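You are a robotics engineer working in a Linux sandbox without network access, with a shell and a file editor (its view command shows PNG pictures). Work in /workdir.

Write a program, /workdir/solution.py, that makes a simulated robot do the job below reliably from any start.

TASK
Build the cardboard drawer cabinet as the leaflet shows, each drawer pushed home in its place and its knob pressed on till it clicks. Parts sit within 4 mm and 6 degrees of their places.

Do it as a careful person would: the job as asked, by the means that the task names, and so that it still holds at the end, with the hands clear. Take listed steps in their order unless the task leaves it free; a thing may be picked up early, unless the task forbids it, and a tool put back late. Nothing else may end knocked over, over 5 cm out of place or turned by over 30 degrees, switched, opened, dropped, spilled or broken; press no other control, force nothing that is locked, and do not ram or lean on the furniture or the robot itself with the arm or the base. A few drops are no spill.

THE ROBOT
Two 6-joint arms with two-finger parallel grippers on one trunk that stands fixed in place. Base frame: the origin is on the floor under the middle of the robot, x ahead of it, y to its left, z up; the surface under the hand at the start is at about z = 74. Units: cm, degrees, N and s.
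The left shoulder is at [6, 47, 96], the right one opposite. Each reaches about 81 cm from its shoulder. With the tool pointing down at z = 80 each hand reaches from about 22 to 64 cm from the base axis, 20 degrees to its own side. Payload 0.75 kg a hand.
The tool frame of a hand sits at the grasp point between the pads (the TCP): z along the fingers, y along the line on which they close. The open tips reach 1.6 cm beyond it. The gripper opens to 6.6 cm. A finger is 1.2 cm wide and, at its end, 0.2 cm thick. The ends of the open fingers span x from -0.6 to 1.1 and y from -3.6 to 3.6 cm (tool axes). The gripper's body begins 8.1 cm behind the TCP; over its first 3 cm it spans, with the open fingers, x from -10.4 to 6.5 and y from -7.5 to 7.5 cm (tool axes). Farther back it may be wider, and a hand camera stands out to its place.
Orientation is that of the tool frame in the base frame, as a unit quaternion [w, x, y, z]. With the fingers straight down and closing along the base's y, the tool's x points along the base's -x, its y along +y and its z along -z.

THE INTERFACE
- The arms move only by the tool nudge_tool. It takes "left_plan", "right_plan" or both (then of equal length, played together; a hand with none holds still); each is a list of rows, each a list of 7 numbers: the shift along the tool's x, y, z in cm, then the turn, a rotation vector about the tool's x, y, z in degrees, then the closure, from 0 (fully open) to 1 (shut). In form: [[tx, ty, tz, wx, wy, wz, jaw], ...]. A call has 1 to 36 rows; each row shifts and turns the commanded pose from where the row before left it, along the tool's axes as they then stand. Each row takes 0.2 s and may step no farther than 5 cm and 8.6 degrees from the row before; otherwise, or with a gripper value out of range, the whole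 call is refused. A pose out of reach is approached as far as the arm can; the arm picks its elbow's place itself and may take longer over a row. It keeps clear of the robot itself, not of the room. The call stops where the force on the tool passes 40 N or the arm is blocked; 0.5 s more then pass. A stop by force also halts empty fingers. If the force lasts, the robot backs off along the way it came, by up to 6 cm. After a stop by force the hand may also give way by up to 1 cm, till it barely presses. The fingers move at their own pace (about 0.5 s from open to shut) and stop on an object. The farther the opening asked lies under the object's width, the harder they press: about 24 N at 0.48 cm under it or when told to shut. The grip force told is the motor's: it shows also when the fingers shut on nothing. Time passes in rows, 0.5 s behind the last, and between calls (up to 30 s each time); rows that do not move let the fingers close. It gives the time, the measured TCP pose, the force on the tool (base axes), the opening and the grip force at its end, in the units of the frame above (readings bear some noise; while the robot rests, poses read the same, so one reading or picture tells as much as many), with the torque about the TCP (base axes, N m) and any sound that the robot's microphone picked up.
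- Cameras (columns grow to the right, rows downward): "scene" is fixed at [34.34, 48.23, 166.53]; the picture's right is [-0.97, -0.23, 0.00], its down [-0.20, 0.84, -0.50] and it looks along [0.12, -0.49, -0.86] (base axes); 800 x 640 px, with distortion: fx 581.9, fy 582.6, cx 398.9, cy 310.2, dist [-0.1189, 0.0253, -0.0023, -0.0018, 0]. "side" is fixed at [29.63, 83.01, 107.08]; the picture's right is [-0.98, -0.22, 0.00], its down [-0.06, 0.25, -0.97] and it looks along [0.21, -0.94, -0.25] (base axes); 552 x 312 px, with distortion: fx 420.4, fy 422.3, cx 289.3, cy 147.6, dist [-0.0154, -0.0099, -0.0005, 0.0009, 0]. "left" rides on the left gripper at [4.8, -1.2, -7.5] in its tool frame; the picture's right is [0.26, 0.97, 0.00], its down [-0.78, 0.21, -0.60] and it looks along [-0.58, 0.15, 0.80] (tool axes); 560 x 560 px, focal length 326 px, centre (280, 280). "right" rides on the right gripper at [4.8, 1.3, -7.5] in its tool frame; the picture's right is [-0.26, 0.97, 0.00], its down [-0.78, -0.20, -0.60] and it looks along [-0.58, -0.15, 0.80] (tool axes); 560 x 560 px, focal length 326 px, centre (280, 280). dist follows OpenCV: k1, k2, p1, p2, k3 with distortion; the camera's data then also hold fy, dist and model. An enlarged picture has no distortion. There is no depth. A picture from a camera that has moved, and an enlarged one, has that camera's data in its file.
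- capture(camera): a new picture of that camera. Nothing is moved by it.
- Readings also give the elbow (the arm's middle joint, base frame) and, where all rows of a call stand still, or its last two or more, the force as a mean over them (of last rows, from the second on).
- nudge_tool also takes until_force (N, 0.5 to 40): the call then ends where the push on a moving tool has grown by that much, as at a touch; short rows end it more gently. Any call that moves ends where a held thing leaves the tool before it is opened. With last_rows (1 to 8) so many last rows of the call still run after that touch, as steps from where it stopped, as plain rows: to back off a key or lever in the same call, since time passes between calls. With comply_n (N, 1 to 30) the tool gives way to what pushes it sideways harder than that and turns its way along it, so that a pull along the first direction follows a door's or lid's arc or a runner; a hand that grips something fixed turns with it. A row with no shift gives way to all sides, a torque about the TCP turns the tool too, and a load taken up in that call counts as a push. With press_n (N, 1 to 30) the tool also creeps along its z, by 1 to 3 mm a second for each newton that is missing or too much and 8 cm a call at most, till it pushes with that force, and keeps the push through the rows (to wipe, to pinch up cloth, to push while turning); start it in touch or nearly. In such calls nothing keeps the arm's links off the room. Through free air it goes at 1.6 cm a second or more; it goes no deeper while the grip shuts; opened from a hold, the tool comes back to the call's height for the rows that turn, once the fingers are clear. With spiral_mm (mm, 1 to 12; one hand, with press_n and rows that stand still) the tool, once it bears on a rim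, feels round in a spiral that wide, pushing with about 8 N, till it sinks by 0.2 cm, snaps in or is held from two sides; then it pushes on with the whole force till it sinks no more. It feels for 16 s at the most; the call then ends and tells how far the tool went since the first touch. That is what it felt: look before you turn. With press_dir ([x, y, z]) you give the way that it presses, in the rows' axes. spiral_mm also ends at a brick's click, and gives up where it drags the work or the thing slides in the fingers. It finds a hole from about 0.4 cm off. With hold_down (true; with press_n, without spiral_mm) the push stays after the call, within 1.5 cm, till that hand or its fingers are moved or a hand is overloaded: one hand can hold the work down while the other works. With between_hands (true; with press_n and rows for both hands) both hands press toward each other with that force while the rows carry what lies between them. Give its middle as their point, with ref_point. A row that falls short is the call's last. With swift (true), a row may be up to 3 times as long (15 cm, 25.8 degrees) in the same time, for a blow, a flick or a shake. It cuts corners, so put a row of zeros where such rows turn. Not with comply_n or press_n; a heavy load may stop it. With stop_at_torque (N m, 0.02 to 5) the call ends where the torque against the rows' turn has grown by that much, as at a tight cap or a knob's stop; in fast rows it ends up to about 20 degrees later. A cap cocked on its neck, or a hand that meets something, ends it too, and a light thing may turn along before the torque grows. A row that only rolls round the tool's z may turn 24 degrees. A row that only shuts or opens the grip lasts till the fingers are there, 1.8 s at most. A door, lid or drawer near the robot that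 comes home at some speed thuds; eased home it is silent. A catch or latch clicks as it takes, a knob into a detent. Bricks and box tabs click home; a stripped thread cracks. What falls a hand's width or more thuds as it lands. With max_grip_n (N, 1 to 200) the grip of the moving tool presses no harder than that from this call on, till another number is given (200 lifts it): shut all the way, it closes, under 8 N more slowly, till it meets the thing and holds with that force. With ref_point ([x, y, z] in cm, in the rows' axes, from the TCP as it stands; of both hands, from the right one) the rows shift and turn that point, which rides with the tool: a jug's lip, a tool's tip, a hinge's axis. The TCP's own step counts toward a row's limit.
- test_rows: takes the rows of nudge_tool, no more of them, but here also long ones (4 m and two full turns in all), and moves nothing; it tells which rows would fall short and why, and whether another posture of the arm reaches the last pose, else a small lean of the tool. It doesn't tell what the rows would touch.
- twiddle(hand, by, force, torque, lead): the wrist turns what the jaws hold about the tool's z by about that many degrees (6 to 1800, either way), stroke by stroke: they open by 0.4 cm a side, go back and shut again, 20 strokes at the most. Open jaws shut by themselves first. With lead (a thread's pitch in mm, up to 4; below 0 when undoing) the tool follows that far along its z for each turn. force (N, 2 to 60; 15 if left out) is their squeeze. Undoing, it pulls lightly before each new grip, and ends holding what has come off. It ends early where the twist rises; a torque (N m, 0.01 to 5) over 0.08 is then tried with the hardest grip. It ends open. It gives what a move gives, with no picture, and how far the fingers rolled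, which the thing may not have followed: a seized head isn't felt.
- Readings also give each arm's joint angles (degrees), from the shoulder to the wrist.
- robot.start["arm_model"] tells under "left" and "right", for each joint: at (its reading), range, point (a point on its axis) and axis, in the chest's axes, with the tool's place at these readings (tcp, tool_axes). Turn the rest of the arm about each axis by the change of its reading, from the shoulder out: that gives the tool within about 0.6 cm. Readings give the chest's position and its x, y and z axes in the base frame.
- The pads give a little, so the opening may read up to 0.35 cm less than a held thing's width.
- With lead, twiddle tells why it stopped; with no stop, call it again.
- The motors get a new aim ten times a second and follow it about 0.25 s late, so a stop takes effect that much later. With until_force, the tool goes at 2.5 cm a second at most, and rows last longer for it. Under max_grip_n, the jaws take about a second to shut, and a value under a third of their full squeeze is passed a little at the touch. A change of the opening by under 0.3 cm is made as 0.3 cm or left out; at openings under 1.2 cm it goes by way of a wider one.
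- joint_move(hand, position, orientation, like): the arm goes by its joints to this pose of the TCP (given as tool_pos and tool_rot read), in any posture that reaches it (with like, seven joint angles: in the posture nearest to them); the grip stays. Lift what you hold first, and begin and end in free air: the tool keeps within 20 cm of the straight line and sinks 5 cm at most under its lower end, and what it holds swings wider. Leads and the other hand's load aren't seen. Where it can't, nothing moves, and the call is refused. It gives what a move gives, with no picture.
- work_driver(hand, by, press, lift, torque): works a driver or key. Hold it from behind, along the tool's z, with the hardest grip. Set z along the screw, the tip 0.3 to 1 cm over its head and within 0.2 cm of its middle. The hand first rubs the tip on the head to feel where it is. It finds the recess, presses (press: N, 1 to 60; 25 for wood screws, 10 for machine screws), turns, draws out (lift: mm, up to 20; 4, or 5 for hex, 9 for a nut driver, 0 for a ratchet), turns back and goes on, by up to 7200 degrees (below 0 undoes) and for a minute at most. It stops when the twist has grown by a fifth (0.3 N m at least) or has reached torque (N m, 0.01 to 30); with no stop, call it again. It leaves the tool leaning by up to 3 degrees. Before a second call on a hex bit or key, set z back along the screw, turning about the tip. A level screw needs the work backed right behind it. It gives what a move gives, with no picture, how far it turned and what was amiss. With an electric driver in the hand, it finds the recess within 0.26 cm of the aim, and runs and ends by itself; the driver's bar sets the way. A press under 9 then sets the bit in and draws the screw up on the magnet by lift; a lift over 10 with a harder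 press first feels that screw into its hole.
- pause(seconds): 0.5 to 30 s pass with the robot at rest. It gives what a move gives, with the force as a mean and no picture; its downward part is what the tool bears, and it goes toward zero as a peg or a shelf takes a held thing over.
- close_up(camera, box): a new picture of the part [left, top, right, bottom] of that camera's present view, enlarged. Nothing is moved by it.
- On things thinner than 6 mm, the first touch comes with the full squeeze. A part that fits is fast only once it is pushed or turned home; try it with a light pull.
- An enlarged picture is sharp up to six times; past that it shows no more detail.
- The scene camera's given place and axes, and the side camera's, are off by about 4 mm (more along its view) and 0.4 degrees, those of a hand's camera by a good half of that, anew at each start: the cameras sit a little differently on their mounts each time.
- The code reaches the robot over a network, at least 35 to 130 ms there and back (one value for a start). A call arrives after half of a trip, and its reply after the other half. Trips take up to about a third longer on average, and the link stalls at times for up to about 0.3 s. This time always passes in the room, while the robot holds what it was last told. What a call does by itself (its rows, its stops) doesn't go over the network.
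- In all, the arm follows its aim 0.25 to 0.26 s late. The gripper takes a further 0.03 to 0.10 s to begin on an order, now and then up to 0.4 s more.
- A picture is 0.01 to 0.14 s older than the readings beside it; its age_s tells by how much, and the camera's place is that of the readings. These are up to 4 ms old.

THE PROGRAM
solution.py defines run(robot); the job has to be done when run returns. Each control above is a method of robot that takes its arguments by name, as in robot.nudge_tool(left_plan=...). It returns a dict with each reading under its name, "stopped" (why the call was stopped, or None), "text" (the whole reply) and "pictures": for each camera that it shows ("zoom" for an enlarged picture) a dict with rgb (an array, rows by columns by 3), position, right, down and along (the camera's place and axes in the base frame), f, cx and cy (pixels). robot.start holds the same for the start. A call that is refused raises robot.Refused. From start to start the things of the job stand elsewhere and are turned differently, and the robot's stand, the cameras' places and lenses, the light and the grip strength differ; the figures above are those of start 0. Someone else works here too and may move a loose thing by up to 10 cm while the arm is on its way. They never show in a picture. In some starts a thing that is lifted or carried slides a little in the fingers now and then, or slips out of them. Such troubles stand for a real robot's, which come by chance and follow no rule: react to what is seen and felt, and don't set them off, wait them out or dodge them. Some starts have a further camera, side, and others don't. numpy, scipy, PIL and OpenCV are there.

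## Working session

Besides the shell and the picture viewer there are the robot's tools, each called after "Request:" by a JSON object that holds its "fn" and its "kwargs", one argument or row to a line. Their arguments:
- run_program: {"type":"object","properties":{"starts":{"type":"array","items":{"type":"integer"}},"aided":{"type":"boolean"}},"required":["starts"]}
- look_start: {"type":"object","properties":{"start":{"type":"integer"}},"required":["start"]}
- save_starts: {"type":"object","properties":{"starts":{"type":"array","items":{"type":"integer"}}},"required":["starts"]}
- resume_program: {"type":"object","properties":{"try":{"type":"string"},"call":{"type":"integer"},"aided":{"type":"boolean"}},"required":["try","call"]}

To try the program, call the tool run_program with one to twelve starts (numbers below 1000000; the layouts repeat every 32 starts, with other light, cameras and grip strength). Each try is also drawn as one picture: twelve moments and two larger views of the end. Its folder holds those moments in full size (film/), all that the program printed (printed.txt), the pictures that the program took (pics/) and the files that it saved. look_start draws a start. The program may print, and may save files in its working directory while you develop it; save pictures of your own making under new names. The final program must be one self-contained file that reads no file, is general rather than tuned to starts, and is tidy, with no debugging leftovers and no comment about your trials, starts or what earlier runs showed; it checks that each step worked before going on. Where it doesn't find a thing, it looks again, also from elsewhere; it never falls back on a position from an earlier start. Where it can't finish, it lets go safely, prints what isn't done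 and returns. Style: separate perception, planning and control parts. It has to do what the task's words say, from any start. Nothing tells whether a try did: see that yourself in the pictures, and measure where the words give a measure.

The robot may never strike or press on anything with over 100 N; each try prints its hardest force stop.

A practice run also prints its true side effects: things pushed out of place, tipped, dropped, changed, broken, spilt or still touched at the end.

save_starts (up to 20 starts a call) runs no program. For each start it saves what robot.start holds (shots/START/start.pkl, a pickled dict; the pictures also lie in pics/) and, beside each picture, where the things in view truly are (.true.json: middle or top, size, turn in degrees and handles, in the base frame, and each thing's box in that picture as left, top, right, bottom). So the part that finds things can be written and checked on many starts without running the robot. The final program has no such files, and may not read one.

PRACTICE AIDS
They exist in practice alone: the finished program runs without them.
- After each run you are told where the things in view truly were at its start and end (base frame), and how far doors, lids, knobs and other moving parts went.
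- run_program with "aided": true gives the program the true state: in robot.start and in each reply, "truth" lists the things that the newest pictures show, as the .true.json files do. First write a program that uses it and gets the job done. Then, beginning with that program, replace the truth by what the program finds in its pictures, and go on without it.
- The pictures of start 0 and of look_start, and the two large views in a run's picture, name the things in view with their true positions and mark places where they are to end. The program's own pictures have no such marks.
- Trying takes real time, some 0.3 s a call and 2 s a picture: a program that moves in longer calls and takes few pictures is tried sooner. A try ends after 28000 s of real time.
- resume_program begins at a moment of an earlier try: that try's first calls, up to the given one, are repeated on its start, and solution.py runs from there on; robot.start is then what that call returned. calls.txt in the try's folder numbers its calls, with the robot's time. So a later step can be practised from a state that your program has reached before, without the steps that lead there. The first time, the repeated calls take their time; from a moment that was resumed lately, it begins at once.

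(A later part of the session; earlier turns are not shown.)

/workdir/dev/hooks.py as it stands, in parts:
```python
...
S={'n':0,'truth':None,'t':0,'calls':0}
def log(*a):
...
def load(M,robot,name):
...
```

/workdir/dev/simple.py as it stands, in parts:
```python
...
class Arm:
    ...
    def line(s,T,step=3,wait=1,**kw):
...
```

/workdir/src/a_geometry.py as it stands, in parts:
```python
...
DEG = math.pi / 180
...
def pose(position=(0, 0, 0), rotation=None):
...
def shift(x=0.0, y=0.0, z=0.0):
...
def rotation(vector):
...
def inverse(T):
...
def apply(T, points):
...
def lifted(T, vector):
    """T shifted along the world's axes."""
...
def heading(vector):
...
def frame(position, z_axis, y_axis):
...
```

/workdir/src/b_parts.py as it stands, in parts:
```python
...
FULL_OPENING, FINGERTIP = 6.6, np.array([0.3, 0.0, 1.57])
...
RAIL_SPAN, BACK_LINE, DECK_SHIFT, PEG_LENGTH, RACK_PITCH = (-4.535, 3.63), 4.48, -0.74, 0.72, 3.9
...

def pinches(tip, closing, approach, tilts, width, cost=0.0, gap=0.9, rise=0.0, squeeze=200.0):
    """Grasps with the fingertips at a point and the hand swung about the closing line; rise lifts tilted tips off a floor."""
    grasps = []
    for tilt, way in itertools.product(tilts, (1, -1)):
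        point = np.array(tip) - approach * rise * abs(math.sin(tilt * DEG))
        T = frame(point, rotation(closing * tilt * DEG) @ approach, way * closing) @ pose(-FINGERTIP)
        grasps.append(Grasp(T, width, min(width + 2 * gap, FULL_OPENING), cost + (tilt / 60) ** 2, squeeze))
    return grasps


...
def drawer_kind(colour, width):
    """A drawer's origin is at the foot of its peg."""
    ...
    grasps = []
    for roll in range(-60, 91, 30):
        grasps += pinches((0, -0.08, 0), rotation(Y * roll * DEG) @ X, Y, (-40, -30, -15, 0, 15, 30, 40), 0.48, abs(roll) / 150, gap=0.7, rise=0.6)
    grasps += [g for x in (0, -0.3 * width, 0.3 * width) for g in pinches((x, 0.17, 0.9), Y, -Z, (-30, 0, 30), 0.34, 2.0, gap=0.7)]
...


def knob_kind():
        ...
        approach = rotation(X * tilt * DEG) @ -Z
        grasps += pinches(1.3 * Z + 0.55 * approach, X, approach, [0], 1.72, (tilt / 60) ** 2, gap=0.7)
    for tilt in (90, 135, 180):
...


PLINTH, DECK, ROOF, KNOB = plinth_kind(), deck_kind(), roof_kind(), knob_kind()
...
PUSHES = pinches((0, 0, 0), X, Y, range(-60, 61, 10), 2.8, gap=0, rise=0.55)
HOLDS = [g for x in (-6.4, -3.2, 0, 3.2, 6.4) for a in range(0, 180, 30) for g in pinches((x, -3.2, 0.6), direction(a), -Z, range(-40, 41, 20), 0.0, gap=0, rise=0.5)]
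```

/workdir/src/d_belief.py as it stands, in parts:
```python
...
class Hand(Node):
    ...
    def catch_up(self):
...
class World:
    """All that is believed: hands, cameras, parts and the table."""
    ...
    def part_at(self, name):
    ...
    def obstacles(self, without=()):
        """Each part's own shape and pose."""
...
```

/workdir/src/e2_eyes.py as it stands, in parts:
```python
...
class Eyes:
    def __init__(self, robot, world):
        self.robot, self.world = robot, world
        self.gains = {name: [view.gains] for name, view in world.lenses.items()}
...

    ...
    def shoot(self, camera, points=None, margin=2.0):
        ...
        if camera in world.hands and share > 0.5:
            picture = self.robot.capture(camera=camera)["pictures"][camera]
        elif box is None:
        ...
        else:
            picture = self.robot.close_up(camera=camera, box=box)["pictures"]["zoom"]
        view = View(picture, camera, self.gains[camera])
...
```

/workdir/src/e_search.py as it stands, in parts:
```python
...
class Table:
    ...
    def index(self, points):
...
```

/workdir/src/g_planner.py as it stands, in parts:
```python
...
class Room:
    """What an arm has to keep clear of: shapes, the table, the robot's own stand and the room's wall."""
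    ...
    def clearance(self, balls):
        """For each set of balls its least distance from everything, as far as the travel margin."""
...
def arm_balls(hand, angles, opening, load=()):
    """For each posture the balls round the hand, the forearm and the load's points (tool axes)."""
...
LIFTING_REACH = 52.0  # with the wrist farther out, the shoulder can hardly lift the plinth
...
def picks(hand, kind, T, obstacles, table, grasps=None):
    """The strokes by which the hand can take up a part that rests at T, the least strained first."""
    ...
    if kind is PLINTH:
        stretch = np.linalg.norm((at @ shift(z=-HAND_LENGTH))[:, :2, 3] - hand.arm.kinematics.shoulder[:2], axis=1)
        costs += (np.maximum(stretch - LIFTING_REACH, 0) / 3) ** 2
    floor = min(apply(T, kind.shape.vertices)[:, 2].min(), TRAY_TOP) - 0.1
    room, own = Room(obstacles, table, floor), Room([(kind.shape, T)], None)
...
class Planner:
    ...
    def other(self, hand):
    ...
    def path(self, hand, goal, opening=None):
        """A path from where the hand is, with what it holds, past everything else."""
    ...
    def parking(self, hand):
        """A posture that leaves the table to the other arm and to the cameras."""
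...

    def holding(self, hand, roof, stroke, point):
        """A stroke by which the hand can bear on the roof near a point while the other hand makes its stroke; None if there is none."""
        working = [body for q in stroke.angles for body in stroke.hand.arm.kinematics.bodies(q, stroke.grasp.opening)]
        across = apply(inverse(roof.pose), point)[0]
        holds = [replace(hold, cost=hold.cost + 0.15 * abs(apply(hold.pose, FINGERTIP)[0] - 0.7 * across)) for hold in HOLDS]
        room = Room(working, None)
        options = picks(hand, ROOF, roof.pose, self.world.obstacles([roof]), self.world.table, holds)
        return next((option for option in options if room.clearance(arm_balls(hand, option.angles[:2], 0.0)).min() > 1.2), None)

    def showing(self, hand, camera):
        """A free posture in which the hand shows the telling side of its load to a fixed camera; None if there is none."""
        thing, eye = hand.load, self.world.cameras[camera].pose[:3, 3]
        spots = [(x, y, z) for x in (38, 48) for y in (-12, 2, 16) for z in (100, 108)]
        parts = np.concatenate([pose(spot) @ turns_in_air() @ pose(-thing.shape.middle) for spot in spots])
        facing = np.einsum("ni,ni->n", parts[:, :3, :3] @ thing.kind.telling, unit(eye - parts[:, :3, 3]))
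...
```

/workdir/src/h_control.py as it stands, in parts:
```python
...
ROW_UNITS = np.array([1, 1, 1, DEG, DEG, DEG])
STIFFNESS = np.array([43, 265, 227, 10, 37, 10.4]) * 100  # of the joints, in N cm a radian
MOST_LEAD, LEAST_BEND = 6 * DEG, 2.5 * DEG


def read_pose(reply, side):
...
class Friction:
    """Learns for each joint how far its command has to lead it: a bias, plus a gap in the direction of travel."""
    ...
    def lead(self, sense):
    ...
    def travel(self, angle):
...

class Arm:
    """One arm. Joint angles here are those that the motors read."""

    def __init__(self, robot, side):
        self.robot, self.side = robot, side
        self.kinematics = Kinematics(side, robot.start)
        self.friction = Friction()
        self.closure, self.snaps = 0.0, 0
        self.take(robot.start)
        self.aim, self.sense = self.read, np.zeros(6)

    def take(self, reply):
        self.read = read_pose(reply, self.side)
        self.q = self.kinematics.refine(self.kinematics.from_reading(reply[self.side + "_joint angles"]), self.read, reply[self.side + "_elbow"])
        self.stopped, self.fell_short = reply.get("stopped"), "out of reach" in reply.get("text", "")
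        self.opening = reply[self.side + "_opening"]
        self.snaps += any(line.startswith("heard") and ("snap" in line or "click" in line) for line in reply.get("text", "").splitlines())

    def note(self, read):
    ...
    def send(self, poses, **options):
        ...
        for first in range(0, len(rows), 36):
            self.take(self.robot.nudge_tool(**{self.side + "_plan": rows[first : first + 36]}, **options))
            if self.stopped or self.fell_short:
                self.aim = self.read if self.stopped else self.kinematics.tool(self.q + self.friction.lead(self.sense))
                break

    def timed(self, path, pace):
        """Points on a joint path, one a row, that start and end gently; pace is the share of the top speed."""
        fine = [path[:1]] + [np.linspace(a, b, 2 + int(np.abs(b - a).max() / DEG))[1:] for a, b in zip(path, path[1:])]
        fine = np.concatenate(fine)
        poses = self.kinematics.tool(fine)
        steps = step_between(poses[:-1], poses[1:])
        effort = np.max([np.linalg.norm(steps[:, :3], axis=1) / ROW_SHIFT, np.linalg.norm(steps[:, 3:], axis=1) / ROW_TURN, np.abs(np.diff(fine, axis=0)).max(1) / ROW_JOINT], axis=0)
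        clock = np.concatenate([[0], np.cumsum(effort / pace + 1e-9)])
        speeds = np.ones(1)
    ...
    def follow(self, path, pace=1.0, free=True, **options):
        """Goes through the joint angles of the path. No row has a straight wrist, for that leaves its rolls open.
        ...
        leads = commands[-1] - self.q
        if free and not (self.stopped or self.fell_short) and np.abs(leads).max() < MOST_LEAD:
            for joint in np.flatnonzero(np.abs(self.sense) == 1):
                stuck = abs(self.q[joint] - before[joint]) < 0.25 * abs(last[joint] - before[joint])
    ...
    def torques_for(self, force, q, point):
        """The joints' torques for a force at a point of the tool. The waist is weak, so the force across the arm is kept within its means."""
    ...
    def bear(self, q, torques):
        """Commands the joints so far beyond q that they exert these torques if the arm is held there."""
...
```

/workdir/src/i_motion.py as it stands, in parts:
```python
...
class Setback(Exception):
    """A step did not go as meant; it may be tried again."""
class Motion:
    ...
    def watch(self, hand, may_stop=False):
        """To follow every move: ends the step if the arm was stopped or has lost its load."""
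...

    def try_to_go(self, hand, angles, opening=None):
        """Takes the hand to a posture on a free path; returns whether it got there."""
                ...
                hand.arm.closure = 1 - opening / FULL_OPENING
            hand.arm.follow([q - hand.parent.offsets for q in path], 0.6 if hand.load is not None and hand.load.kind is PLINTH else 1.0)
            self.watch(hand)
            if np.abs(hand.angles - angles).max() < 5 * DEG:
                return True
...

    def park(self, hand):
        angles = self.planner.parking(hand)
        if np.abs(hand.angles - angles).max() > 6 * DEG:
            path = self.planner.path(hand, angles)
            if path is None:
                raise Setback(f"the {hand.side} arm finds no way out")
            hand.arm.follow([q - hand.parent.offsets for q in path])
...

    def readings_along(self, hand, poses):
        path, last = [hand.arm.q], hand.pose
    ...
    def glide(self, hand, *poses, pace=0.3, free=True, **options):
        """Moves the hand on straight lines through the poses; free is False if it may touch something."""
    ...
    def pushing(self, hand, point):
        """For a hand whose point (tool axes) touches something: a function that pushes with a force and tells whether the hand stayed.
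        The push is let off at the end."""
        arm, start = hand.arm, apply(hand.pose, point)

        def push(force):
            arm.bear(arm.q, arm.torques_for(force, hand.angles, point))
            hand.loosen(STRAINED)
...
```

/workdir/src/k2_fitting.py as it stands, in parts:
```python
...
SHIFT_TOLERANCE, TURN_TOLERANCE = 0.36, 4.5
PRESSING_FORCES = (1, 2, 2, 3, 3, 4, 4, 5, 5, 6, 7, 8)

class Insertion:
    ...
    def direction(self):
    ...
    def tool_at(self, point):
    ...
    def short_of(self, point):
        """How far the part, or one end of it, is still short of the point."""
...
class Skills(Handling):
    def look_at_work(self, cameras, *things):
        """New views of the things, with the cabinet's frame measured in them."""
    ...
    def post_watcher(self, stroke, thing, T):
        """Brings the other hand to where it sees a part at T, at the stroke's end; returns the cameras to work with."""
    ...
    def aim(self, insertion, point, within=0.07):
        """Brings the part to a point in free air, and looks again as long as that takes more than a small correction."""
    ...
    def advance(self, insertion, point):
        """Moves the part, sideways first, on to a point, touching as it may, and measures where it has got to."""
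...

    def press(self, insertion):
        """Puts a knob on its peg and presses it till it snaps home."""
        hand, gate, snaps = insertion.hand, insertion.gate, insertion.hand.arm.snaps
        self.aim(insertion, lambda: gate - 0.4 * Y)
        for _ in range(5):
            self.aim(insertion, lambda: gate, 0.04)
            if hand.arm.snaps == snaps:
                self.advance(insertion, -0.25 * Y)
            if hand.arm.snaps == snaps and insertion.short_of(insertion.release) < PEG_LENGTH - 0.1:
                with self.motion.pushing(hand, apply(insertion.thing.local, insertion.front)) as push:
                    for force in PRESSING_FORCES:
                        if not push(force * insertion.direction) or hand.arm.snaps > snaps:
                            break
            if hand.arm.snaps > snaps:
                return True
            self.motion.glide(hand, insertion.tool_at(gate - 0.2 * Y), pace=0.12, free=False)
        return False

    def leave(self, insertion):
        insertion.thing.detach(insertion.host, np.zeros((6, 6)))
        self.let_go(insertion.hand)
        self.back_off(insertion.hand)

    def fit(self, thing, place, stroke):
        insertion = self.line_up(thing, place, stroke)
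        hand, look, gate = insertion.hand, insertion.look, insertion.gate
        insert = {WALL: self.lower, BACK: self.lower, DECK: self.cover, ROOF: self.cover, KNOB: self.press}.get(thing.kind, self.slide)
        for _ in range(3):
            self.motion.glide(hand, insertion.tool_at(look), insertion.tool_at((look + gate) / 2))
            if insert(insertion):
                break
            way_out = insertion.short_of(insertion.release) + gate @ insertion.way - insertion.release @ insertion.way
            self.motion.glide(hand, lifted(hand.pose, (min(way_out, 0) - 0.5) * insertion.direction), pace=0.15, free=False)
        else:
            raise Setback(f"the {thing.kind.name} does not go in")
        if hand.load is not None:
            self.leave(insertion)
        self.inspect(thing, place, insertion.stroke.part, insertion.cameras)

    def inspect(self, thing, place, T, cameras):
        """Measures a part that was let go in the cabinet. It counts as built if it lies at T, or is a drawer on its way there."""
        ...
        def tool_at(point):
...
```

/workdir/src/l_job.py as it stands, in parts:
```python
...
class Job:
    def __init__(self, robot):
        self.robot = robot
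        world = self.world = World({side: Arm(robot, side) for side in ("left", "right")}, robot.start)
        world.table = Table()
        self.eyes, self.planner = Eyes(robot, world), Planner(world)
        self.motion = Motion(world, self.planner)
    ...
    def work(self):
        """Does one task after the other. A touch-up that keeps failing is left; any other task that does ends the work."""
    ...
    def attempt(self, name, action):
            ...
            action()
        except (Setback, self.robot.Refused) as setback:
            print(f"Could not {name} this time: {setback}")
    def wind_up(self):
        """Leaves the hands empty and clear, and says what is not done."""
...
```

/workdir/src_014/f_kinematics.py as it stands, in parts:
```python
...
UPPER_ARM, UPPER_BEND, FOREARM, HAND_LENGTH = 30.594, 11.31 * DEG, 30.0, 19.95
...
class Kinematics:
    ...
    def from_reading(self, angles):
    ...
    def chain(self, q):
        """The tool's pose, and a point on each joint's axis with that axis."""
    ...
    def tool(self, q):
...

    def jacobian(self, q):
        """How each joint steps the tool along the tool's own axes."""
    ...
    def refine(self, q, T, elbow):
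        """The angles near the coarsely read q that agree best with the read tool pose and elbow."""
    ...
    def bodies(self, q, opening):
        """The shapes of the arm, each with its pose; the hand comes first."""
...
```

```bash
cd /workdir; cat > /tmp/e1.py <<'E'
import sys; sys.path.insert(0,'dev'); from ed import *
f='src/h_control.py'
sub(f,'np.array([43, 265, 227, 10, 37, 10.4])','np.array([70, 265, 200, 30, 110, 10])')
sub(f,'''class Arm:
    """One arm. Joint angles here are those that the motors read."""

    def __init__(self, robot, side):
        self.robot, self.side = robot, side
        self.kinematics = Kinematics(side, robot.start)
        self.friction = Friction()
        self.closure, self.snaps = 0.0, 0
        self.take(robot.start)
        self.aim, self.sense = self.read, np.zeros(6)
''','''class Link:
    """Passes calls on to the robot, and counts the snaps that its microphone picks up."""

    def __init__(self, robot):
        self.robot, self.snaps = robot, 0

    def call(self, control, **arguments):
        reply = getattr(self.robot, control)(**arguments)
        self.snaps += any("heard" in line and ("snap" in line or "click" in line) for line in reply.get("text", "").splitlines())
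        return reply


class Arm:
    """One arm. Joint angles here are those that the motors read."""

    def __init__(self, link, side):
        self.link, self.side = link, side
        self.kinematics = Kinematics(side, link.robot.start)
        self.friction = Friction()
        self.closure, self.adrift = 0.0, False
        self.take(link.robot.start)
        self.aim, self.sense = self.read, np.zeros(6)
''')
sub(f,'''        self.read = read_pose(reply, self.side)
        self.q = self.kinematics.refine(self.kinematics.from_reading(reply[self.side + "_joint angles"]), self.read, reply[self.side + "_elbow"])
''','''        self.read, self.posture = read_pose(reply, self.side), reply[self.side + "_joint angles"]
        self.q = self.kinematics.refine(self.kinematics.from_reading(self.posture), self.read, reply[self.side + "_elbow"])
''')
sub(f,'''        self.snaps += any(line.startswith("heard") and ("snap" in line or "click" in line) for line in reply.get("text", "").splitlines())
''','')
sub(f,'self.take(self.robot.nudge_tool(**{','self.take(self.link.call("nudge_tool", **{')
sub(f,'''                self.aim = self.read if self.stopped else self.kinematics.tool(self.q + self.friction.lead(self.sense))
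                break
''','''                self.aim = self.read if self.stopped else self.kinematics.tool(self.q + self.friction.lead(self.sense))
                self.adrift = not self.stopped
                break

    def realign(self):
        """Tells the robot outright where to aim, since rows only say how that changes."""
        x, y, z, w = Rotation.from_matrix(self.aim[:3, :3]).as_quat().tolist()
        with contextlib.suppress(self.link.robot.Refused):
            self.take(self.link.call("joint_move", hand=self.side, position=self.aim[:3, 3].tolist(), orientation=[w, x, y, z], like=list(self.posture)))
            self.adrift = False
''')
sub(f,'''        if free and not (self.stopped or self.fell_short) and np.abs(leads).max() < MOST_LEAD:
''','''        if free and not (self.stopped or self.fell_short) and np.abs(leads).max() < MOST_LEAD and self.kinematics.stretch(self.q) > LEAST_STRETCH:
''')
sub(f,'''MOST_LEAD, LEAST_BEND = 6 * DEG, 2.5 * DEG
''','''MOST_LEAD, LEAST_BEND = 6 * DEG, 2.5 * DEG
LEAST_STRETCH = 24.0  # with the wrist nearer to the waist's axis, the joints' lag says little of their friction
''')
f='src/f_kinematics.py'
sub(f,'''    def jacobian(self, q):''','''    def stretch(self, q):
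        """How far the wrist is from the waist's axis."""
        return np.linalg.norm((self.chain(q)[1][..., 3, :] - self.shoulder)[..., :2], axis=-1)

    def jacobian(self, q):''')
f='src/g_planner.py'
sub(f,'''        stretch = np.linalg.norm((at @ shift(z=-HAND_LENGTH))[:, :2, 3] - hand.arm.kinematics.shoulder[:2], axis=1)
        costs += (np.maximum(stretch - LIFTING_REACH, 0) / 3) ** 2
''','''        costs += (np.fmax(hand.arm.kinematics.stretch(angles[:, 1]) - LIFTING_REACH, 0) / 3) ** 2
''')
cut(f,'    def holding(self','    def showing(','''    def holding(self, hand, roof, stroke, point):
        """A stroke by which the hand can bear on the roof's front near a point while the other hand makes its stroke; None if there is none.
        The hand leans in its arm's plane, where the joints are strong."""
        working = [body for q in stroke.angles for body in stroke.hand.arm.kinematics.bodies(q, stroke.grasp.opening)]
        across, shoulder = apply(inverse(roof.pose), np.array([point, hand.arm.kinematics.shoulder]))
        holds = []
        for spot in HOLDING_SPOTS:
            closing = direction(heading(spot - shoulder) + 90)
            holds += pinches(spot, closing, -Z, range(-50, 51, 10), 0.0, 0.15 * abs(spot[0] - 0.7 * across[0]), gap=0, rise=0.5)
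        room = Room(working, None)
        options = picks(hand, ROOF, roof.pose, self.world.obstacles([roof]), self.world.table, holds)
        return next((option for option in options if room.clearance(arm_balls(hand, option.angles[:2], 0.0)).min() > 1.2), None)

''')
f='src/b_parts.py'
cut(f,'HOLDS = [',None,'HOLDING_SPOTS = np.array([(x, y, 0.6) for x in (-6.4, -3.2, 0, 3.2, 6.4) for y in (-3.6, -2.4)])\n') if False else None
s=open(f).read(); i=s.index('HOLDS = ['); open(f,'w').write(s[:i]+'HOLDING_SPOTS = np.array([(x, -3.6, 0.6) for x in (-6.4, -3.2, 0, 3.2, 6.4)])\n')
sub(f,'''def pinches(tip, closing, approach, tilts, width, cost=0.0, gap=0.9, rise=0.0, squeeze=200.0):
    """Grasps with the fingertips at a point and the hand swung about the closing line; rise lifts tilted tips off a floor."""
    grasps = []
    for tilt, way in itertools.product(tilts, (1, -1)):
        point = np.array(tip) - approach * rise * abs(math.sin(tilt * DEG))
        T = frame(point, rotation(closing * tilt * DEG) @ approach, way * closing) @ pose(-FINGERTIP)
''','''def pinches(tip, closing, approach, tilts, width, cost=0.0, gap=0.9, rise=0.0, squeeze=200.0, by_corner=False):
    """Grasps with the fingertips at a point and the hand swung about the closing line.
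    Tilted tips are lifted off a floor by rise, or have their lower corner at the point."""
    grasps = []
    for tilt, way in itertools.product(tilts, (1, -1)):
        point = np.array(tip) - approach * rise * abs(math.sin(tilt * DEG))
        T = frame(point, rotation(closing * tilt * DEG) @ approach, way * closing)
        T = T @ pose(-FINGERTIP - by_corner * np.clip(1.3 * T[:3, 0] @ approach, -0.45, 0.45) * X)
''')
sub(f,'pinches((0, -0.08, 0), rotation(Y * roll * DEG) @ X, Y, (-40, -30, -15, 0, 15, 30, 40), 0.48, abs(roll) / 150, gap=0.7, rise=0.6)','pinches((0, -0.1, 0), rotation(Y * roll * DEG) @ X, Y, (-40, -30, -15, 0, 15, 30, 40), 0.48, abs(roll) / 150, gap=0.7, by_corner=True)')
sub(f,'pinches(1.3 * Z + 0.55 * approach, X','pinches(1.3 * Z + 0.75 * approach, X')
f='src/e2_eyes.py'
sub(f,'''    def __init__(self, robot, world):
        self.robot, self.world = robot, world''','''    def __init__(self, link, world):
        self.link, self.world = link, world''')
sub(f,'self.robot.capture(camera=camera)','self.link.call("capture", camera=camera)')
sub(f,'self.robot.close_up(camera=camera, box=box)','self.link.call("close_up", camera=camera, box=box)')
f='src/l_job.py'
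sub(f,'''        self.robot = robot
        world = self.world = World({side: Arm(robot, side)''','''        link = self.link = Link(robot)
        world = self.world = World({side: Arm(link, side)''')
sub(f,'Eyes(robot, world)','Eyes(link, world)')
sub(f,'self.robot.Refused','self.link.robot.Refused')
f='src/i_motion.py'
sub(f,'''            hand.arm.follow([q - hand.parent.offsets for q in path], 0.6 if hand.load is not None and hand.load.kind is PLINTH else 1.0)
            self.watch(hand)
''','''            self.travel(hand, path)
''')
sub(f,'''    def try_to_go(self''','''    def travel(self, hand, path):
        hand.arm.follow([q - hand.parent.offsets for q in path], 0.6 if hand.load is not None and hand.load.kind is PLINTH else 1.0)
        self.watch(hand)
        if hand.arm.adrift:
            hand.arm.realign()
            self.watch(hand)

    def try_to_go(self''')
cut(f,'    def park(self','    def readings_along','''    def park(self, hand):
        angles = self.planner.parking(hand)
        if np.abs(hand.angles - angles).max() > 6 * DEG and not self.try_to_go(hand, angles):
            raise Setback(f"the {hand.side} arm finds no way out")

''')
sub(f,'''        arm, start = hand.arm, apply(hand.pose, point)

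        def push(force):
            arm.bear(arm.q, arm.torques_for(force, hand.angles, point))''','''        arm, touching, start = hand.arm, hand.arm.q, apply(hand.pose, point)

        def push(force):
            arm.bear(touching, arm.torques_for(force, hand.angles, point))''')
f='src/k2_fitting.py'
sub(f,'PRESSING_FORCES = (1, 2, 2, 3, 3, 4, 4, 5, 5, 6, 7, 8)','HOLDING_FORCE, PRESSING_FORCES = 14.0, (3, 5, 7, 9, 11, 13, 15)')
cut(f,'    def press(self','    def leave(','''    def press(self, insertion):
        """Puts a knob on its peg and, with the cabinet held down, presses it till it snaps home."""
        hand, gate, link = insertion.hand, insertion.gate, insertion.hand.arm.link
        snaps = link.snaps
        self.aim(insertion, lambda: gate - 0.4 * Y)
        for _ in range(5):
            self.aim(insertion, lambda: gate, 0.04)
            self.advance(insertion, -0.2 * Y)
            if link.snaps > snaps or insertion.short_of(insertion.release) < PEG_LENGTH - 0.15:
                break
            self.motion.glide(hand, insertion.tool_at(gate - 0.2 * Y), pace=0.12, free=False)
        else:
            return False
        if link.snaps == snaps:
            with self.holding_down(insertion), self.motion.pushing(hand, apply(insertion.thing.local, insertion.front)) as push:
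                for force in PRESSING_FORCES:
                    if not push(force * insertion.direction) or link.snaps > snaps:
                        break
            insertion.cameras = self.post_watcher(insertion.stroke, insertion.thing, insertion.thing.pose) if link.snaps == snaps else [hand.side]
        return link.snaps > snaps

    @contextlib.contextmanager
    def holding_down(self, insertion):
        """Lets the other hand's shut fingers press on the front of the roof."""
        hand, roof = self.planner.other(insertion.hand), self.world.part_at("roof")
        stroke = self.planner.holding(hand, roof, insertion.stroke, insertion.thing.middle)
        if stroke is None or not self.motion.try_to_go(hand, stroke.angles[0], 0.0):
            raise Setback("the cabinet cannot be held down")
        self.look_at_work([hand.side], roof)
        T = roof.pose @ stroke.grasp.pose
        self.motion.glide(hand, lifted(T, 1.0 * Z))
        self.motion.glide(hand, lifted(T, -0.3 * Z), pace=0.1, free=False)
        try:
            with self.motion.pushing(hand, FINGERTIP) as push:
                if not all(push(-share * HOLDING_FORCE * Z) for share in (0.4, 1.0)):
                    raise Setback("the hand does not stay on the roof")
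                yield
        finally:
            self.motion.glide(hand, lifted(hand.pose, 1.5 * Z), hand.arm.kinematics.tool(stroke.angles[0]), free=False)

''')
E
python /tmp/e1.py; grep -n "robot" src/*.py | grep -v '^src/[a-z0-9_]*.py:[0-9]*:#' | cut -c1-170
cat > dev/x2.py <<'E'
import hooks, numpy as np
def upgrade(job):
    import l_job as M
    if not hasattr(job,'link'):
        L=job.link=job.eyes.link=M.Link(job.robot)
        for h in job.world.hands.values(): h.arm.link=L; h.arm.adrift=False; h.arm.take(job.robot.start)
def then(job):
    upgrade(job)
    for h in job.world.hands.values():
        a=h.arm; q=a.q; a.friction=type(a.friction)(); a.aim=a.kinematics.tool(a.q+a.friction.lead(0)); a.realign(); h.catch_up()
        hooks.log('realign',h.side,np.degrees(a.q-q),hooks.S['reply']['text'][-300:].replace('\n',' | '))
    job.work(); job.wind_up()
E
cat solution.py
```

```text
src/e2_eyes.py:28:    def __init__(self, robot, world):
src/e2_eyes.py:29:        self.robot, self.world = robot, world
src/e2_eyes.py:52:            picture = self.robot.capture(camera=camera)["pictures"][camera]
src/e2_eyes.py:56:            picture = self.robot.close_up(camera=camera, box=box)["pictures"]["zoom"]
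src/g2_site.py:29:    """Poses of the plinth on bare table with the cabinet's front about toward the robot, the most central first."""
src/g_planner.py:13:    """What an arm has to keep clear of: shapes, the table, the robot's own stand and the room's wall."""
src/h_control.py:54:    def __init__(self, robot, side):
src/h_control.py:55:        self.robot, self.side = robot, side
src/h_control.py:56:        self.kinematics = Kinematics(side, robot.start)
src/h_control.py:59:        self.take(robot.start)
src/h_control.py:74:        """Commands the poses, each in as few rows as it takes. After a stop or a row out of reach, the robot has changed its aim."""
src/h_control.py:82:            self.take(self.robot.nudge_tool(**{self.side + "_plan": rows[first : first + 36]}, **options))
src/l_job.py:18:    def __init__(self, robot):
src/l_job.py:19:        self.robot = robot
src/l_job.py:20:        world = self.world = World({side: Arm(robot, side) for side in ("left", "right")}, robot.start)
src/l_job.py:22:        self.eyes, self.planner = Eyes(robot, world), Planner(world)
src/l_job.py:122:        except (Setback, self.robot.Refused) as setback:
src/l_job.py:137:def run(robot):
src/l_job.py:138:    job = Job(robot)
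import sys
sys.path[:0]=['/workdir/src','/workdir/dev']
import l_job as M, hooks, x3
def run(robot):
    hooks.run(M,robot,resume='/workdir/runs/020_start0/ck_blue_knob_1047.pkl',then=x3.then,patience=3,advances=8)Traceback (most recent call last):
  File "/tmp/e1.py", line 3, in <module>
    sub(f,'np.array([43, 265, 227, 10, 37, 10.4])','np.array([70, 265, 200, 30, 110, 10])')
    ~~~^^^^^^^^^^^^^^^^^^^^^^^^^^^^^^^^^^^^^^^^^^^^^^^^^^^^^^^^^^^^^^^^^^^^^^^^^^^^^^^^^^^^
  File "/workdir/dev/ed.py", line 3, in sub
    s=open(f).read(); assert a in s,(f,a); open(f,'w').write(s.replace(a,b,n))
      ~~~~^^^
FileNotFoundError: [Errno 2] No such file or directory: '/workdir/src/src/h_control.py'
```

```bash
cd /workdir; cat dev/ed.py; python - <<'E'
s=open('/tmp/e1.py').read().replace("f='src/","f='").replace("s=open(f).read(); i=s.index('HOLDS = ['); open(f,'w')","s=open('src/'+f).read(); i=s.index('HOLDS = ['); open('src/'+f,'w')")
open('/tmp/e1.py','w').write(s)
E
python /tmp/e1.py; sed -i 's/x3/x2/g; s/advances=8/advances=12/' solution.py; cd src; OMP_NUM_THREADS=1 python -c "
import l_job as M
for k in list(M.DRAWERS.values())[::2]+[M.KNOB]: print(k.name,len(k.grasps),sum(g.width==0.48 for g in k.grasps))
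g=[g for g in M.DRAWERS['red'].grasps if g.width==0.48][:14]
for x in g: print(x.pose[:3,2].round(2),[M.apply(x.pose,(a,0,1.57)).round(2) for a in (-0.17,0.82)])
"
```

```text
def sub(f,a,b,n=1):
    f=f if f.startswith('/') else '/workdir/src/'+f
    s=open(f).read(); assert a in s,(f,a); open(f,'w').write(s.replace(a,b,n))
def cut(f,a,b,new=''):
    f=f if f.startswith('/') else '/workdir/src/'+f
    s=open(f).read(); i=s.index(a); j=len(s) if b is None else s.index(b,i); open(f,'w').write(s[:i]+new+s[j:])
blue drawer 152 84
red drawer 180 84
white drawer 180 84
knob 288 0
[ 0.56  0.77 -0.32] [array([ 0.61, -0.69, -0.35]), array([-0.05, -0.06,  0.03])]
[ 0.56  0.77 -0.32] [array([-0.01, -0.09,  0.01]), array([ 0.64, -0.72, -0.37])]
[ 0.43  0.87 -0.25] [array([ 0.69, -0.56, -0.4 ]), array([-0.05, -0.07,  0.03])]
[ 0.43  0.87 -0.25] [array([-0.02, -0.09,  0.01]), array([ 0.73, -0.58, -0.42])]
[ 0.22  0.97 -0.13] [array([ 0.67, -0.31, -0.39]), array([-0.15, -0.05,  0.09])]
[ 0.22  0.97 -0.13] [array([-0.11, -0.07,  0.06]), array([ 0.72, -0.32, -0.41])]
[0. 1. 0.] [array([ 0.41, -0.1 , -0.24]), array([-0.45, -0.1 ,  0.26])]
[0. 1. 0.] [array([-0.41, -0.1 ,  0.24]), array([ 0.45, -0.1 , -0.26])]
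[-0.22  0.97  0.13] [array([ 0.11, -0.07, -0.06]), array([-0.72, -0.32,  0.41])]
[-0.22  0.97  0.13] [array([-0.67, -0.31,  0.39]), array([ 0.15, -0.05, -0.09])]
[-0.43  0.87  0.25] [array([ 0.02, -0.09, -0.01]), array([-0.73, -0.58,  0.42])]
[-0.43  0.87  0.25] [array([-0.69, -0.56,  0.4 ]), array([ 0.05, -0.07, -0.03])]
[-0.56  0.77  0.32] [array([ 0.01, -0.09, -0.01]), array([-0.64, -0.72,  0.37])]
[-0.56  0.77  0.32] [array([-0.61, -0.69,  0.35]), array([ 0.05, -0.06, -0.03])]
```

Request:
{"fn": "resume_program", "kwargs": {
  "try": "020_start0",
  "call": 1047,
  "aided": true
}}

```text
start 0: the program ran to its end; ended at 1802 s after 399 calls; force stops 0; side effects: none; picture: runs/024_start0/film.png
truly, at the start (base frame, cm): cabinet plinth middle [54.2, -1.8, 75.7], turned 26.0 degrees; cabinet wall middle [53.8, 36.9, 77.4], turned -90.0 degrees; cabinet wall middle [53.8, 33.0, 77.4], turned -90.0 degrees; cabinet wall middle [53.8, 29.1, 77.4], turned -90.0 degrees; cabinet wall middle [53.8, 25.2, 77.4], turned -90.0 degrees; cabinet wall middle [53.8, 21.3, 77.4], turned -90.0 degrees; cabinet wall middle [53.8, 17.4, 77.4], turned -90.0 degrees; cabinet wall middle [53.8, 13.5, 77.4], turned -90.0 degrees; cabinet back middle [63.8, 25.2, 80.5], turned -90.0 degrees; cabinet deck middle [64.1, -28.7, 75.8], turned 102.0 degrees; cabinet roof middle [40.7, 25.2, 76.3], turned -90.0 degrees; wide blue drawer middle [50.9, -39.8, 79.1], turned -88.0 degrees; wide green drawer middle [50.4, -27.8, 79.1], turned -88.0 degrees; narrow red drawer middle [42.6, -34.1, 79.1], turned -88.0 degrees; narrow yellow drawer middle [45.7, -50.2, 78.8], turned -170.0 degrees; narrow white drawer middle [42.3, -23.3, 79.1], turned -127.0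 degrees
truly, at the end (base frame, cm): cabinet plinth middle [50.5, -2.3, 75.7], turned -90.0 degrees; cabinet wall middle [50.5, -11.7, 85.0], turned -90.0 degrees; cabinet wall middle [50.5, -5.3, 85.0], turned -90.0 degrees; cabinet wall middle [50.6, 1.1, 85.0], turned -90.0 degrees; cabinet wall middle [50.5, 7.5, 85.0], turned -90.0 degrees; cabinet wall middle [50.1, -11.8, 78.8], turned 90.0 degrees; cabinet wall middle [50.1, -2.2, 78.8], turned -90.0 degrees; cabinet wall middle [50.1, 7.4, 78.8], turned -90.0 degrees; cabinet back middle [55.4, -2.3, 81.9], turned -90.0 degrees; cabinet deck middle [50.3, -2.1, 82.1], turned -90.0 degrees; cabinet roof middle [51.4, -2.1, 88.8], turned -90.0 degrees; wide blue drawer middle [49.3, 2.7, 78.6], turned -90.0 degrees; wide green drawer middle [49.3, -7.0, 78.6], turned -90.0 degrees; narrow red drawer middle [49.7, 4.4, 84.8], turned -90.0 degrees; narrow yellow drawer middle [49.7, -2.0, 84.8], turned -90.0 degrees; narrow white drawer middle [49.9, -8.3, 84.8], turned -90.0 degrees
```

```bash
cd /workdir; grep -v '^   #' runs/024_start0/log.txt | grep -v "settle\|surprise" | cut -c1-190 | sed 's/  */ /g' | head -120
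```

```text
realign left [-0.03 0.11 0.34 0.03 0.02 0.04] _force: [8.8, 7.2, -0.4] | right_ft_torque: [0.08, -0.09, -0.03] | right_opening: 3.1 | right_grip_force: 0.0 | right_joint angles: [36.3, 
realign right [-0. -0.03 0.4 -0.27 -0.04 0.1 ] ft_force: [1.7, 0.2, 2.2] | right_ft_torque: [-0.01, 0.14, 0.01] | right_opening: 3.1 | right_grip_force: 0.1 | right_joint angles: [36.3,
== blue knob t=0 call=1049 real=2
 route pick r w1.72 tilt32 c0.3 | fit r w1.72 tilt64 c1.4F 0.5s
 route pick r w1.72 tilt32 c0.3 | fit r w1.72 tilt64 c1.4F 0.5s
 pick knob t=0 call=1049 real=3
 close_on right knob t=1298 call=1056 real=16
 shut 1.59 of 1.72 off [ 0.01 0. -0.02]
 route fit r w1.72 tilt63 c1.2F 0.4s
 fit knob blue knob t=1302 call=1059 real=20
 post_watcher knob t=1308 call=1060 real=29
 watcher ['left', 'right'] [25. 18. 86.]
 advance from [-0.18 -1.09 0.27 0. ] call=1080
 advanced to [-0.4 -0.69 0.07 0. ] turn [-1. -0.6 -0.1] short 0.71 asked [-0. -0.2 -0. ]
 advance from [-0.04 -0.97 0.02 0. ] call=1097
 advanced to [-0.36 -0.67 -0.04 0. ] turn [-1. -0.7 0.7] short 0.69 asked [-0. -0.2 -0. ]
 advance from [ 0.01 -1.04 -0. 0. ] call=1112
 advanced to [ 0.01 -0.12 0.07 0. ] turn [-2. -0.3 0.4] short 0.15 asked [-0. -0.2 -0. ]
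 bear left lead [-0. 0.7 0.6 0. 0.2 0. ] moved [-0.08 0.17 -0.01] turned [-0.1 0.1 -0. ] F [2.3, -1.8, 11.9]
 bear left lead [-0. 1.8 1.5 0. 0.5 0. ] moved [-0.12 0.26 -0.06] turned [-0.1 0.4 -0.1] F [1.4, -0.7, 21.2]
 bear right lead [-1.2 -0. -0.1 -0.1 -0.2 0. ] moved [-0.02 0.08 0.02] turned [-0.3 0. -0.3] F [-1.0, 3.7, -4.5]
 t=1381 right heard: snap
 bear right lead [-2. -0.1 -0.2 -0.2 -0.3 0. ] moved [0.11 0.02 0.17] turned [-0.4 -0.4 0.2] F [-4.4, 1.5, -5.3]
 bear right lead [0. 0. 0. 0. 0. 0.] moved [-0.06 0.08 0.08] turned [-0.3 -0. 0.3] F [1.0, 4.0, -2.1]
 bear left lead [0. 0. 0. 0. 0. 0.] moved [-0.02 0.01 0.11] turned [ 0.1 -0.2 -0.1] F [-0.3, -0.7, 3.0]
 inspect knob blue knob t=1389 call=1129 real=186
 built at [0. 0. 0.]
 TRUTH plinth [50.4, -2.3, 75.7] -90.0 wall[ 9.4 -0.3 11. ] y0 t178; wall[ 3. -0.3 11. ] y0 t2; wall[-3.4 -0.3 11. ] y0 t2; wall[-9.8 -0.4 11. ] y0 t2; wall[ 9.5 -0.4 4.8] y0 t180; wall[ 
 BELIEF green[-0.1 -0.08 0.11] white[-0.02 -0.06 0.02] deck[-0.01 0.15 0. ] back[0.03 0.1 0. ] roof[-0.2 0.1 -0. ] yellow[-0.06 -0.05 0.04] red[-0.21 -0.13 0.13] blue[-0.03 -0.04
== green knob t=1389 call=1132 real=192
 route pick r w1.72 tilt29 c0.3 | fit r w1.72 tilt65 c1.2F 0.5s
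 route pick r w1.72 tilt29 c0.3 | fit r w1.72 tilt65 c1.2F 0.4s
 pick knob t=1389 call=1132 real=192
 close_on right knob t=1402 call=1137 real=203
 shut 1.66 of 1.72 off [ 0.02 -0. 0.05]
 route fit r w1.72 tilt63 c1.4F 0.4s
 fit knob green knob t=1405 call=1140 real=208
 post_watcher knob t=1410 call=1141 real=213
 watcher ['left', 'right'] [31. 14. 87.]
 advance from [-0.02 -1.06 -0.01 0. ] call=1158
 advanced to [ 0.06 -0.28 -0.04 0. ] turn [-0.5 -0.2 -0. ] short 0.29 asked [-0. -0.2 -0. ]
 bear left lead [0. 0.8 0.6 0. 0.3 0. ] moved [-0.07 0.28 -0.05] turned [ 0.1 0.4 -0.1] F [-1.2, 0.9, 11.1]
 bear left lead [0. 2. 1.6 0. 0.8 0. ] moved [-0.1 0.27 -0.09] turned [ 0. 0.3 -0. ] F [0.1, -0.5, 19.6]
 bear right lead [-1. -0.1 -0.1 -0. -0.2 0. ] moved [0.13 0. 0.05] turned [-0.1 0. 0.5] F [-3.2, -0.2, -3.9]
 bear right lead [-1.6 -0.1 -0.2 -0. -0.3 0. ] moved [ 0.19 -0.05 0.15] turned [-0.1 -0.3 0.4] F [-2.5, 2.8, -3.9]
 t=1445 right heard: snap
 bear right lead [-2.3 -0.1 -0.3 -0. -0.4 0. ] moved [ 0.3 -0.11 0.25] turned [-0.1 -0.5 0.5] F [-5.7, 0.9, -4.8]
 bear right lead [0. 0. 0. 0. 0. 0.] moved [-0.05 0.01 -0.01] turned [ 0.1 -0. 0.2] F [0.7, 1.3, -1.6]
 bear left lead [0. 0. 0. 0. 0. 0.] moved [ 0.04 -0.06 0.11] turned [-0.1 -0.4 -0.1] F [5.2, -6.6, 3.3]
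 inspect knob green knob t=1453 call=1176 real=306
 built at [0. 0. 0.]
 TRUTH plinth [50.4, -2.3, 75.7] -90.0 wall[ 9.4 -0.4 11. ] y0 t178; wall[ 3. -0.4 11. ] y0 t2; wall[-3.4 -0.4 11. ] y0 t2; wall[-9.8 -0.4 11. ] y0 t2; wall[ 9.5 -0.5 4.8] y0 t180; wall[-
 BELIEF green[-0.1 -0.04 0.1 ] white[-0.02 -0.06 0.02] deck[-0.11 0.1 0.03] back[0.04 0.04 0. ] roof[-0.36 -0.03 0.04] yellow[-0.06 -0.05 0.04] red[-0.21 -0.13 0.13] blue[-0.04 -0
== red knob t=1453 call=1179 real=312
 route pick r w1.72 tilt8 c0.2 | fit r w1.72 tilt77 c1.0 0.6s
 route pick r w1.72 tilt8 c0.2 | fit r w1.72 tilt77 c1.0 0.7s
 pick knob t=1453 call=1179 real=313
 close_on right knob t=1468 call=1186 real=326
 shut 1.63 of 1.72 off [-0.1 0. 0.09]
 route fit r w1.72 tilt77 c0.9 0.5s
 fit knob red knob t=1471 call=1189 real=331
 post_watcher knob t=1494 call=1191 real=370
 watcher ['left', 'right'] [40. 21. 90.]
 advance from [-0.05 -1. -0.02 0. ] call=1224
 advanced to [-0. -0.43 0.07 0. ] turn [ 0.7 -1.1 0.2] short 0.44 asked [-0. -0.2 -0. ]
 bear left lead [-0. 0.7 0.6 0. 0.2 0. ] moved [-0.08 -0.02 -0.08] turned [ 0.1 0.1 -0. ] F [-2.3, 1.1, 8.7]
 bear left lead [-0. 1.8 1.5 0. 0.5 0. ] moved [-0.11 0.01 -0.13] turned [0.1 0.2 0.1] F [0.4, -1.1, 19.0]
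 bear right lead [-1.3 -0. -0.1 -0. 0.1 -0. ] moved [ 0.19 -0.14 -0.09] turned [-0.2 0.2 0.1] F [-0.4, 4.4, -5.9]
 bear right lead [-2.1 -0. -0.1 -0.1 0.1 -0. ] moved [ 0.23 -0.12 -0.08] turned [-0.2 0.1 0.2] F [-4.2, -0.5, -5.0]
 bear right lead [-2.9 -0.1 -0.2 -0.1 0.2 -0. ] moved [ 0.29 -0.12 0.02] turned [-0.1 0.1 0.1] F [-6.4, -1.2, -3.6]
 bear right lead [-3.8 -0.1 -0.2 -0.1 0.3 -0. ] moved [ 0.33 -0.14 0.07] turned [-0.1 0.2 0.1] F [-7.4, -0.2, -4.3]
 t=1550 right heard: snap
 bear right lead [-4.6 -0.1 -0.3 -0.1 0.3 -0. ] moved [ 0.42 -0.14 0.13] turned [-0.1 0.2 0.3] F [-6.7, 8.0, -6.8]
 bear right lead [0. 0. 0. 0. 0. 0.] moved [-0.04 0.04 -0.03] turned [0.1 0. 0.2] F [-0.4, -0.1, -1.0]
 bear left lead [0. 0. 0. 0. 0. 0.] moved [0.16 0.1 0.11] turned [-0.2 -0.2 -0.1] F [-0.1, 1.5, 2.3]
 inspect knob red knob t=1558 call=1244 real=517
 built at [0. 0. 0.]
 TRUTH plinth [50.4, -2.3, 75.7] -90.0 wall[ 9.4 -0.4 11. ] y-1 t177; wall[ 3. -0.3 11. ] y-1 t3; wall[-3.4 -0.2 11. ] y0 t3; wall[-9.8 -0.2 11. ] y-1 t3; wall[ 9.6 -0.5 4.8] y0 t180; wal
 BELIEF green[-0.1 -0.06 0.1 ] white[-0.02 -0.06 0.02] deck[-0.09 0.14 0.03] back[ 0.06 0.16 -0. ] roof[-0.37 0.26 0.05] yellow[-0.06 -0.05 0.04] red[-0.07 -0.07 0.04] blue[-0.04
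== straighten roof t=1558 call=1247 real=522
 straighten roof t=1558 call=1247 real=522
 post_watcher roof t=1571 call=1249 real=537
 watcher ['left', 'right'] [ 41. 14. 109.]
 close_on right roof t=1583 call=1259 real=554
 shut 1.31 of 1.34 off [0.13 0. 0.04]
 advance from [-0.39 0.18 0.05 0. ] call=1262
 advanced to [-0.06 0.18 0. 0. ] turn [ 0.4 0.5 -0.2] short 0.13 asked [ 0. -0.05 0.05]
 inspect roof roof t=1590 call=1268 real=578
 built at [-0.03 0.12 13.76]
 TRUTH plinth [50.4, -2.3, 75.7] -90.0 wall[ 3.1 -0.3 11. ] y0 t0; wall[-3.3 -0.3 11. ] y0 t0; wall[-9.7 -0.3 11. ] y0 t0; wall[ 9.6 -0.5 4.8] y0 t180; wall[-0.1 -0.5 4.8] y0 t0; wall[-9.
 BELIEF green[-0.1 -0.06 0.1 ] white[-0.02 -0.06 0.02] deck[-0.06 0.15 0.04] back[0.08 0.12 0. ] roof[-0.03 0.11 -0.04] yellow[-0.06 -0.05 0.04] red[-0.07 -0.07 0.04] blue[-0.04 -0
== yellow knob t=1590 call=1272 real=582
 route pick r w1.22 tilt3 c2.0 | hand over r w1.22 tilt90 c0.3F,l w1.72 tilt61 c0.3[36. 5. 93.] | fit l w1.72 tilt59 c1.0 1.6s
 route pick r w1.22 tilt3 c2.0 | hand over r w1.22 tilt90 c0.3F,l w1.72 tilt61 c0.3[36. 5. 93.] | fit l w1.72 tilt59 c1.0 1.0s
 pick knob t=1590 call=1272 real=585
 close_on right knob t=1606 call=1280 real=601
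 shut 1.20 of 1.22 off [-0.02 -0. -0.05]
 route hand over r w1.22 tilt87 c0.3F,l w1.72 tilt64 c0.3[35. 5. 93.] | fit l w1.72 tilt59 c1.0 0.7s
 hand_over knob t=1609 call=1283 real=607
 close_on left knob t=1625 call=1292 real=637
 shut 1.66 of 1.72 off [-0. -0. 0.03]
 route fit l w1.72 tilt59 c1.4 0.5s
 fit knob yellow knob t=1634 call=1298 real=651
 post_watcher knob t=1644 call=1300 real=664
 watcher ['right', 'left'] [ 46. -18. 103.]
 advance from [ 0. -1.05 0.02 0. ] call=1328
 advanced to [-0.02 -0.43 0.1 0. ] turn [-0.2 -0. 0.4] short 0.44 asked [-0. -0.2 -0. ]
 bear right lead [0. 0.7 0.5 0. 0.1 0. ] moved [ 0. -0.06 -0.01] turned [ 0.2 -0.1 -0. ] F [4.9, 4.5, 13.6]
 bear right lead [-0. 1.8 1.3 0.1 0.3 0. ] moved [-0.03 -0.15 -0.04] turned [ 0.2 0.3 -0. ] F [-0.7, -0.8, 18.7]
 bear left lead [ 1.2 -0. -0.1 0.4 0.1 0. ] moved [ 0.12 -0.2 0.01] turned [-0.1 0.1 0. ] F [0.4, -9.1, -0.2]
 bear left lead [ 2. -0. -0.1 0.7 0.1 0. ] moved [ 0.14 -0.17 0.06] turned [-0.2 0.2 0.1] F [0.0, -10.3, 0.3]
 bear left lead [ 2.8 -0.1 -0.2 1. 0.1 0. ] moved [ 0.16 -0.16 0.11] turned [-0.2 0.3 -0.1] F [-3.3, -7.1, -0.4]
 bear left lead [ 3.5 -0.1 -0.3 1.3 0.2 0. ] moved [ 0.2 -0.13 0.14] turned [-0.2 0.3 0.2] F [-7.9, -1.6, 0.4]
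 t=1689 left heard: snap
 bear left lead [ 4.3 -0.1 -0.3 1.5 0.2 0. ] moved [ 0.31 -0.11 0.21] turned [-0.2 0.5 -0. ] F [-6.1, -6.0, -1.8]
 bear left lead [0. 0. 0. 0. 0. 0.] moved [-0.06 -0.09 0.01] turned [-0.1 -0.1 0.2] F [-1.0, 2.9, 0.9]
 bear right lead [0. 0. 0. 0. 0. 0.] moved [0.06 0. 0.06] turned [ 0.1 -0.2 0. ] F [2.6, 2.8, 3.7]
 inspect knob yellow knob t=1696 call=1348 real=789
 built at [0. 0. 0.]
 TRUTH plinth [50.5, -2.3, 75.7] -90.0 wall[ 9.5 -0.5 11. ] y-1 t180; wall[ 3.1 -0.4 11. ] y-1 t0; wall[-3.3 -0.3 11. ] y-1 t0; wall[-9.7 -0.3 11. ] y-1 t0; wall[ 9.6 -0.6 4.8] y0 t180; wa
```

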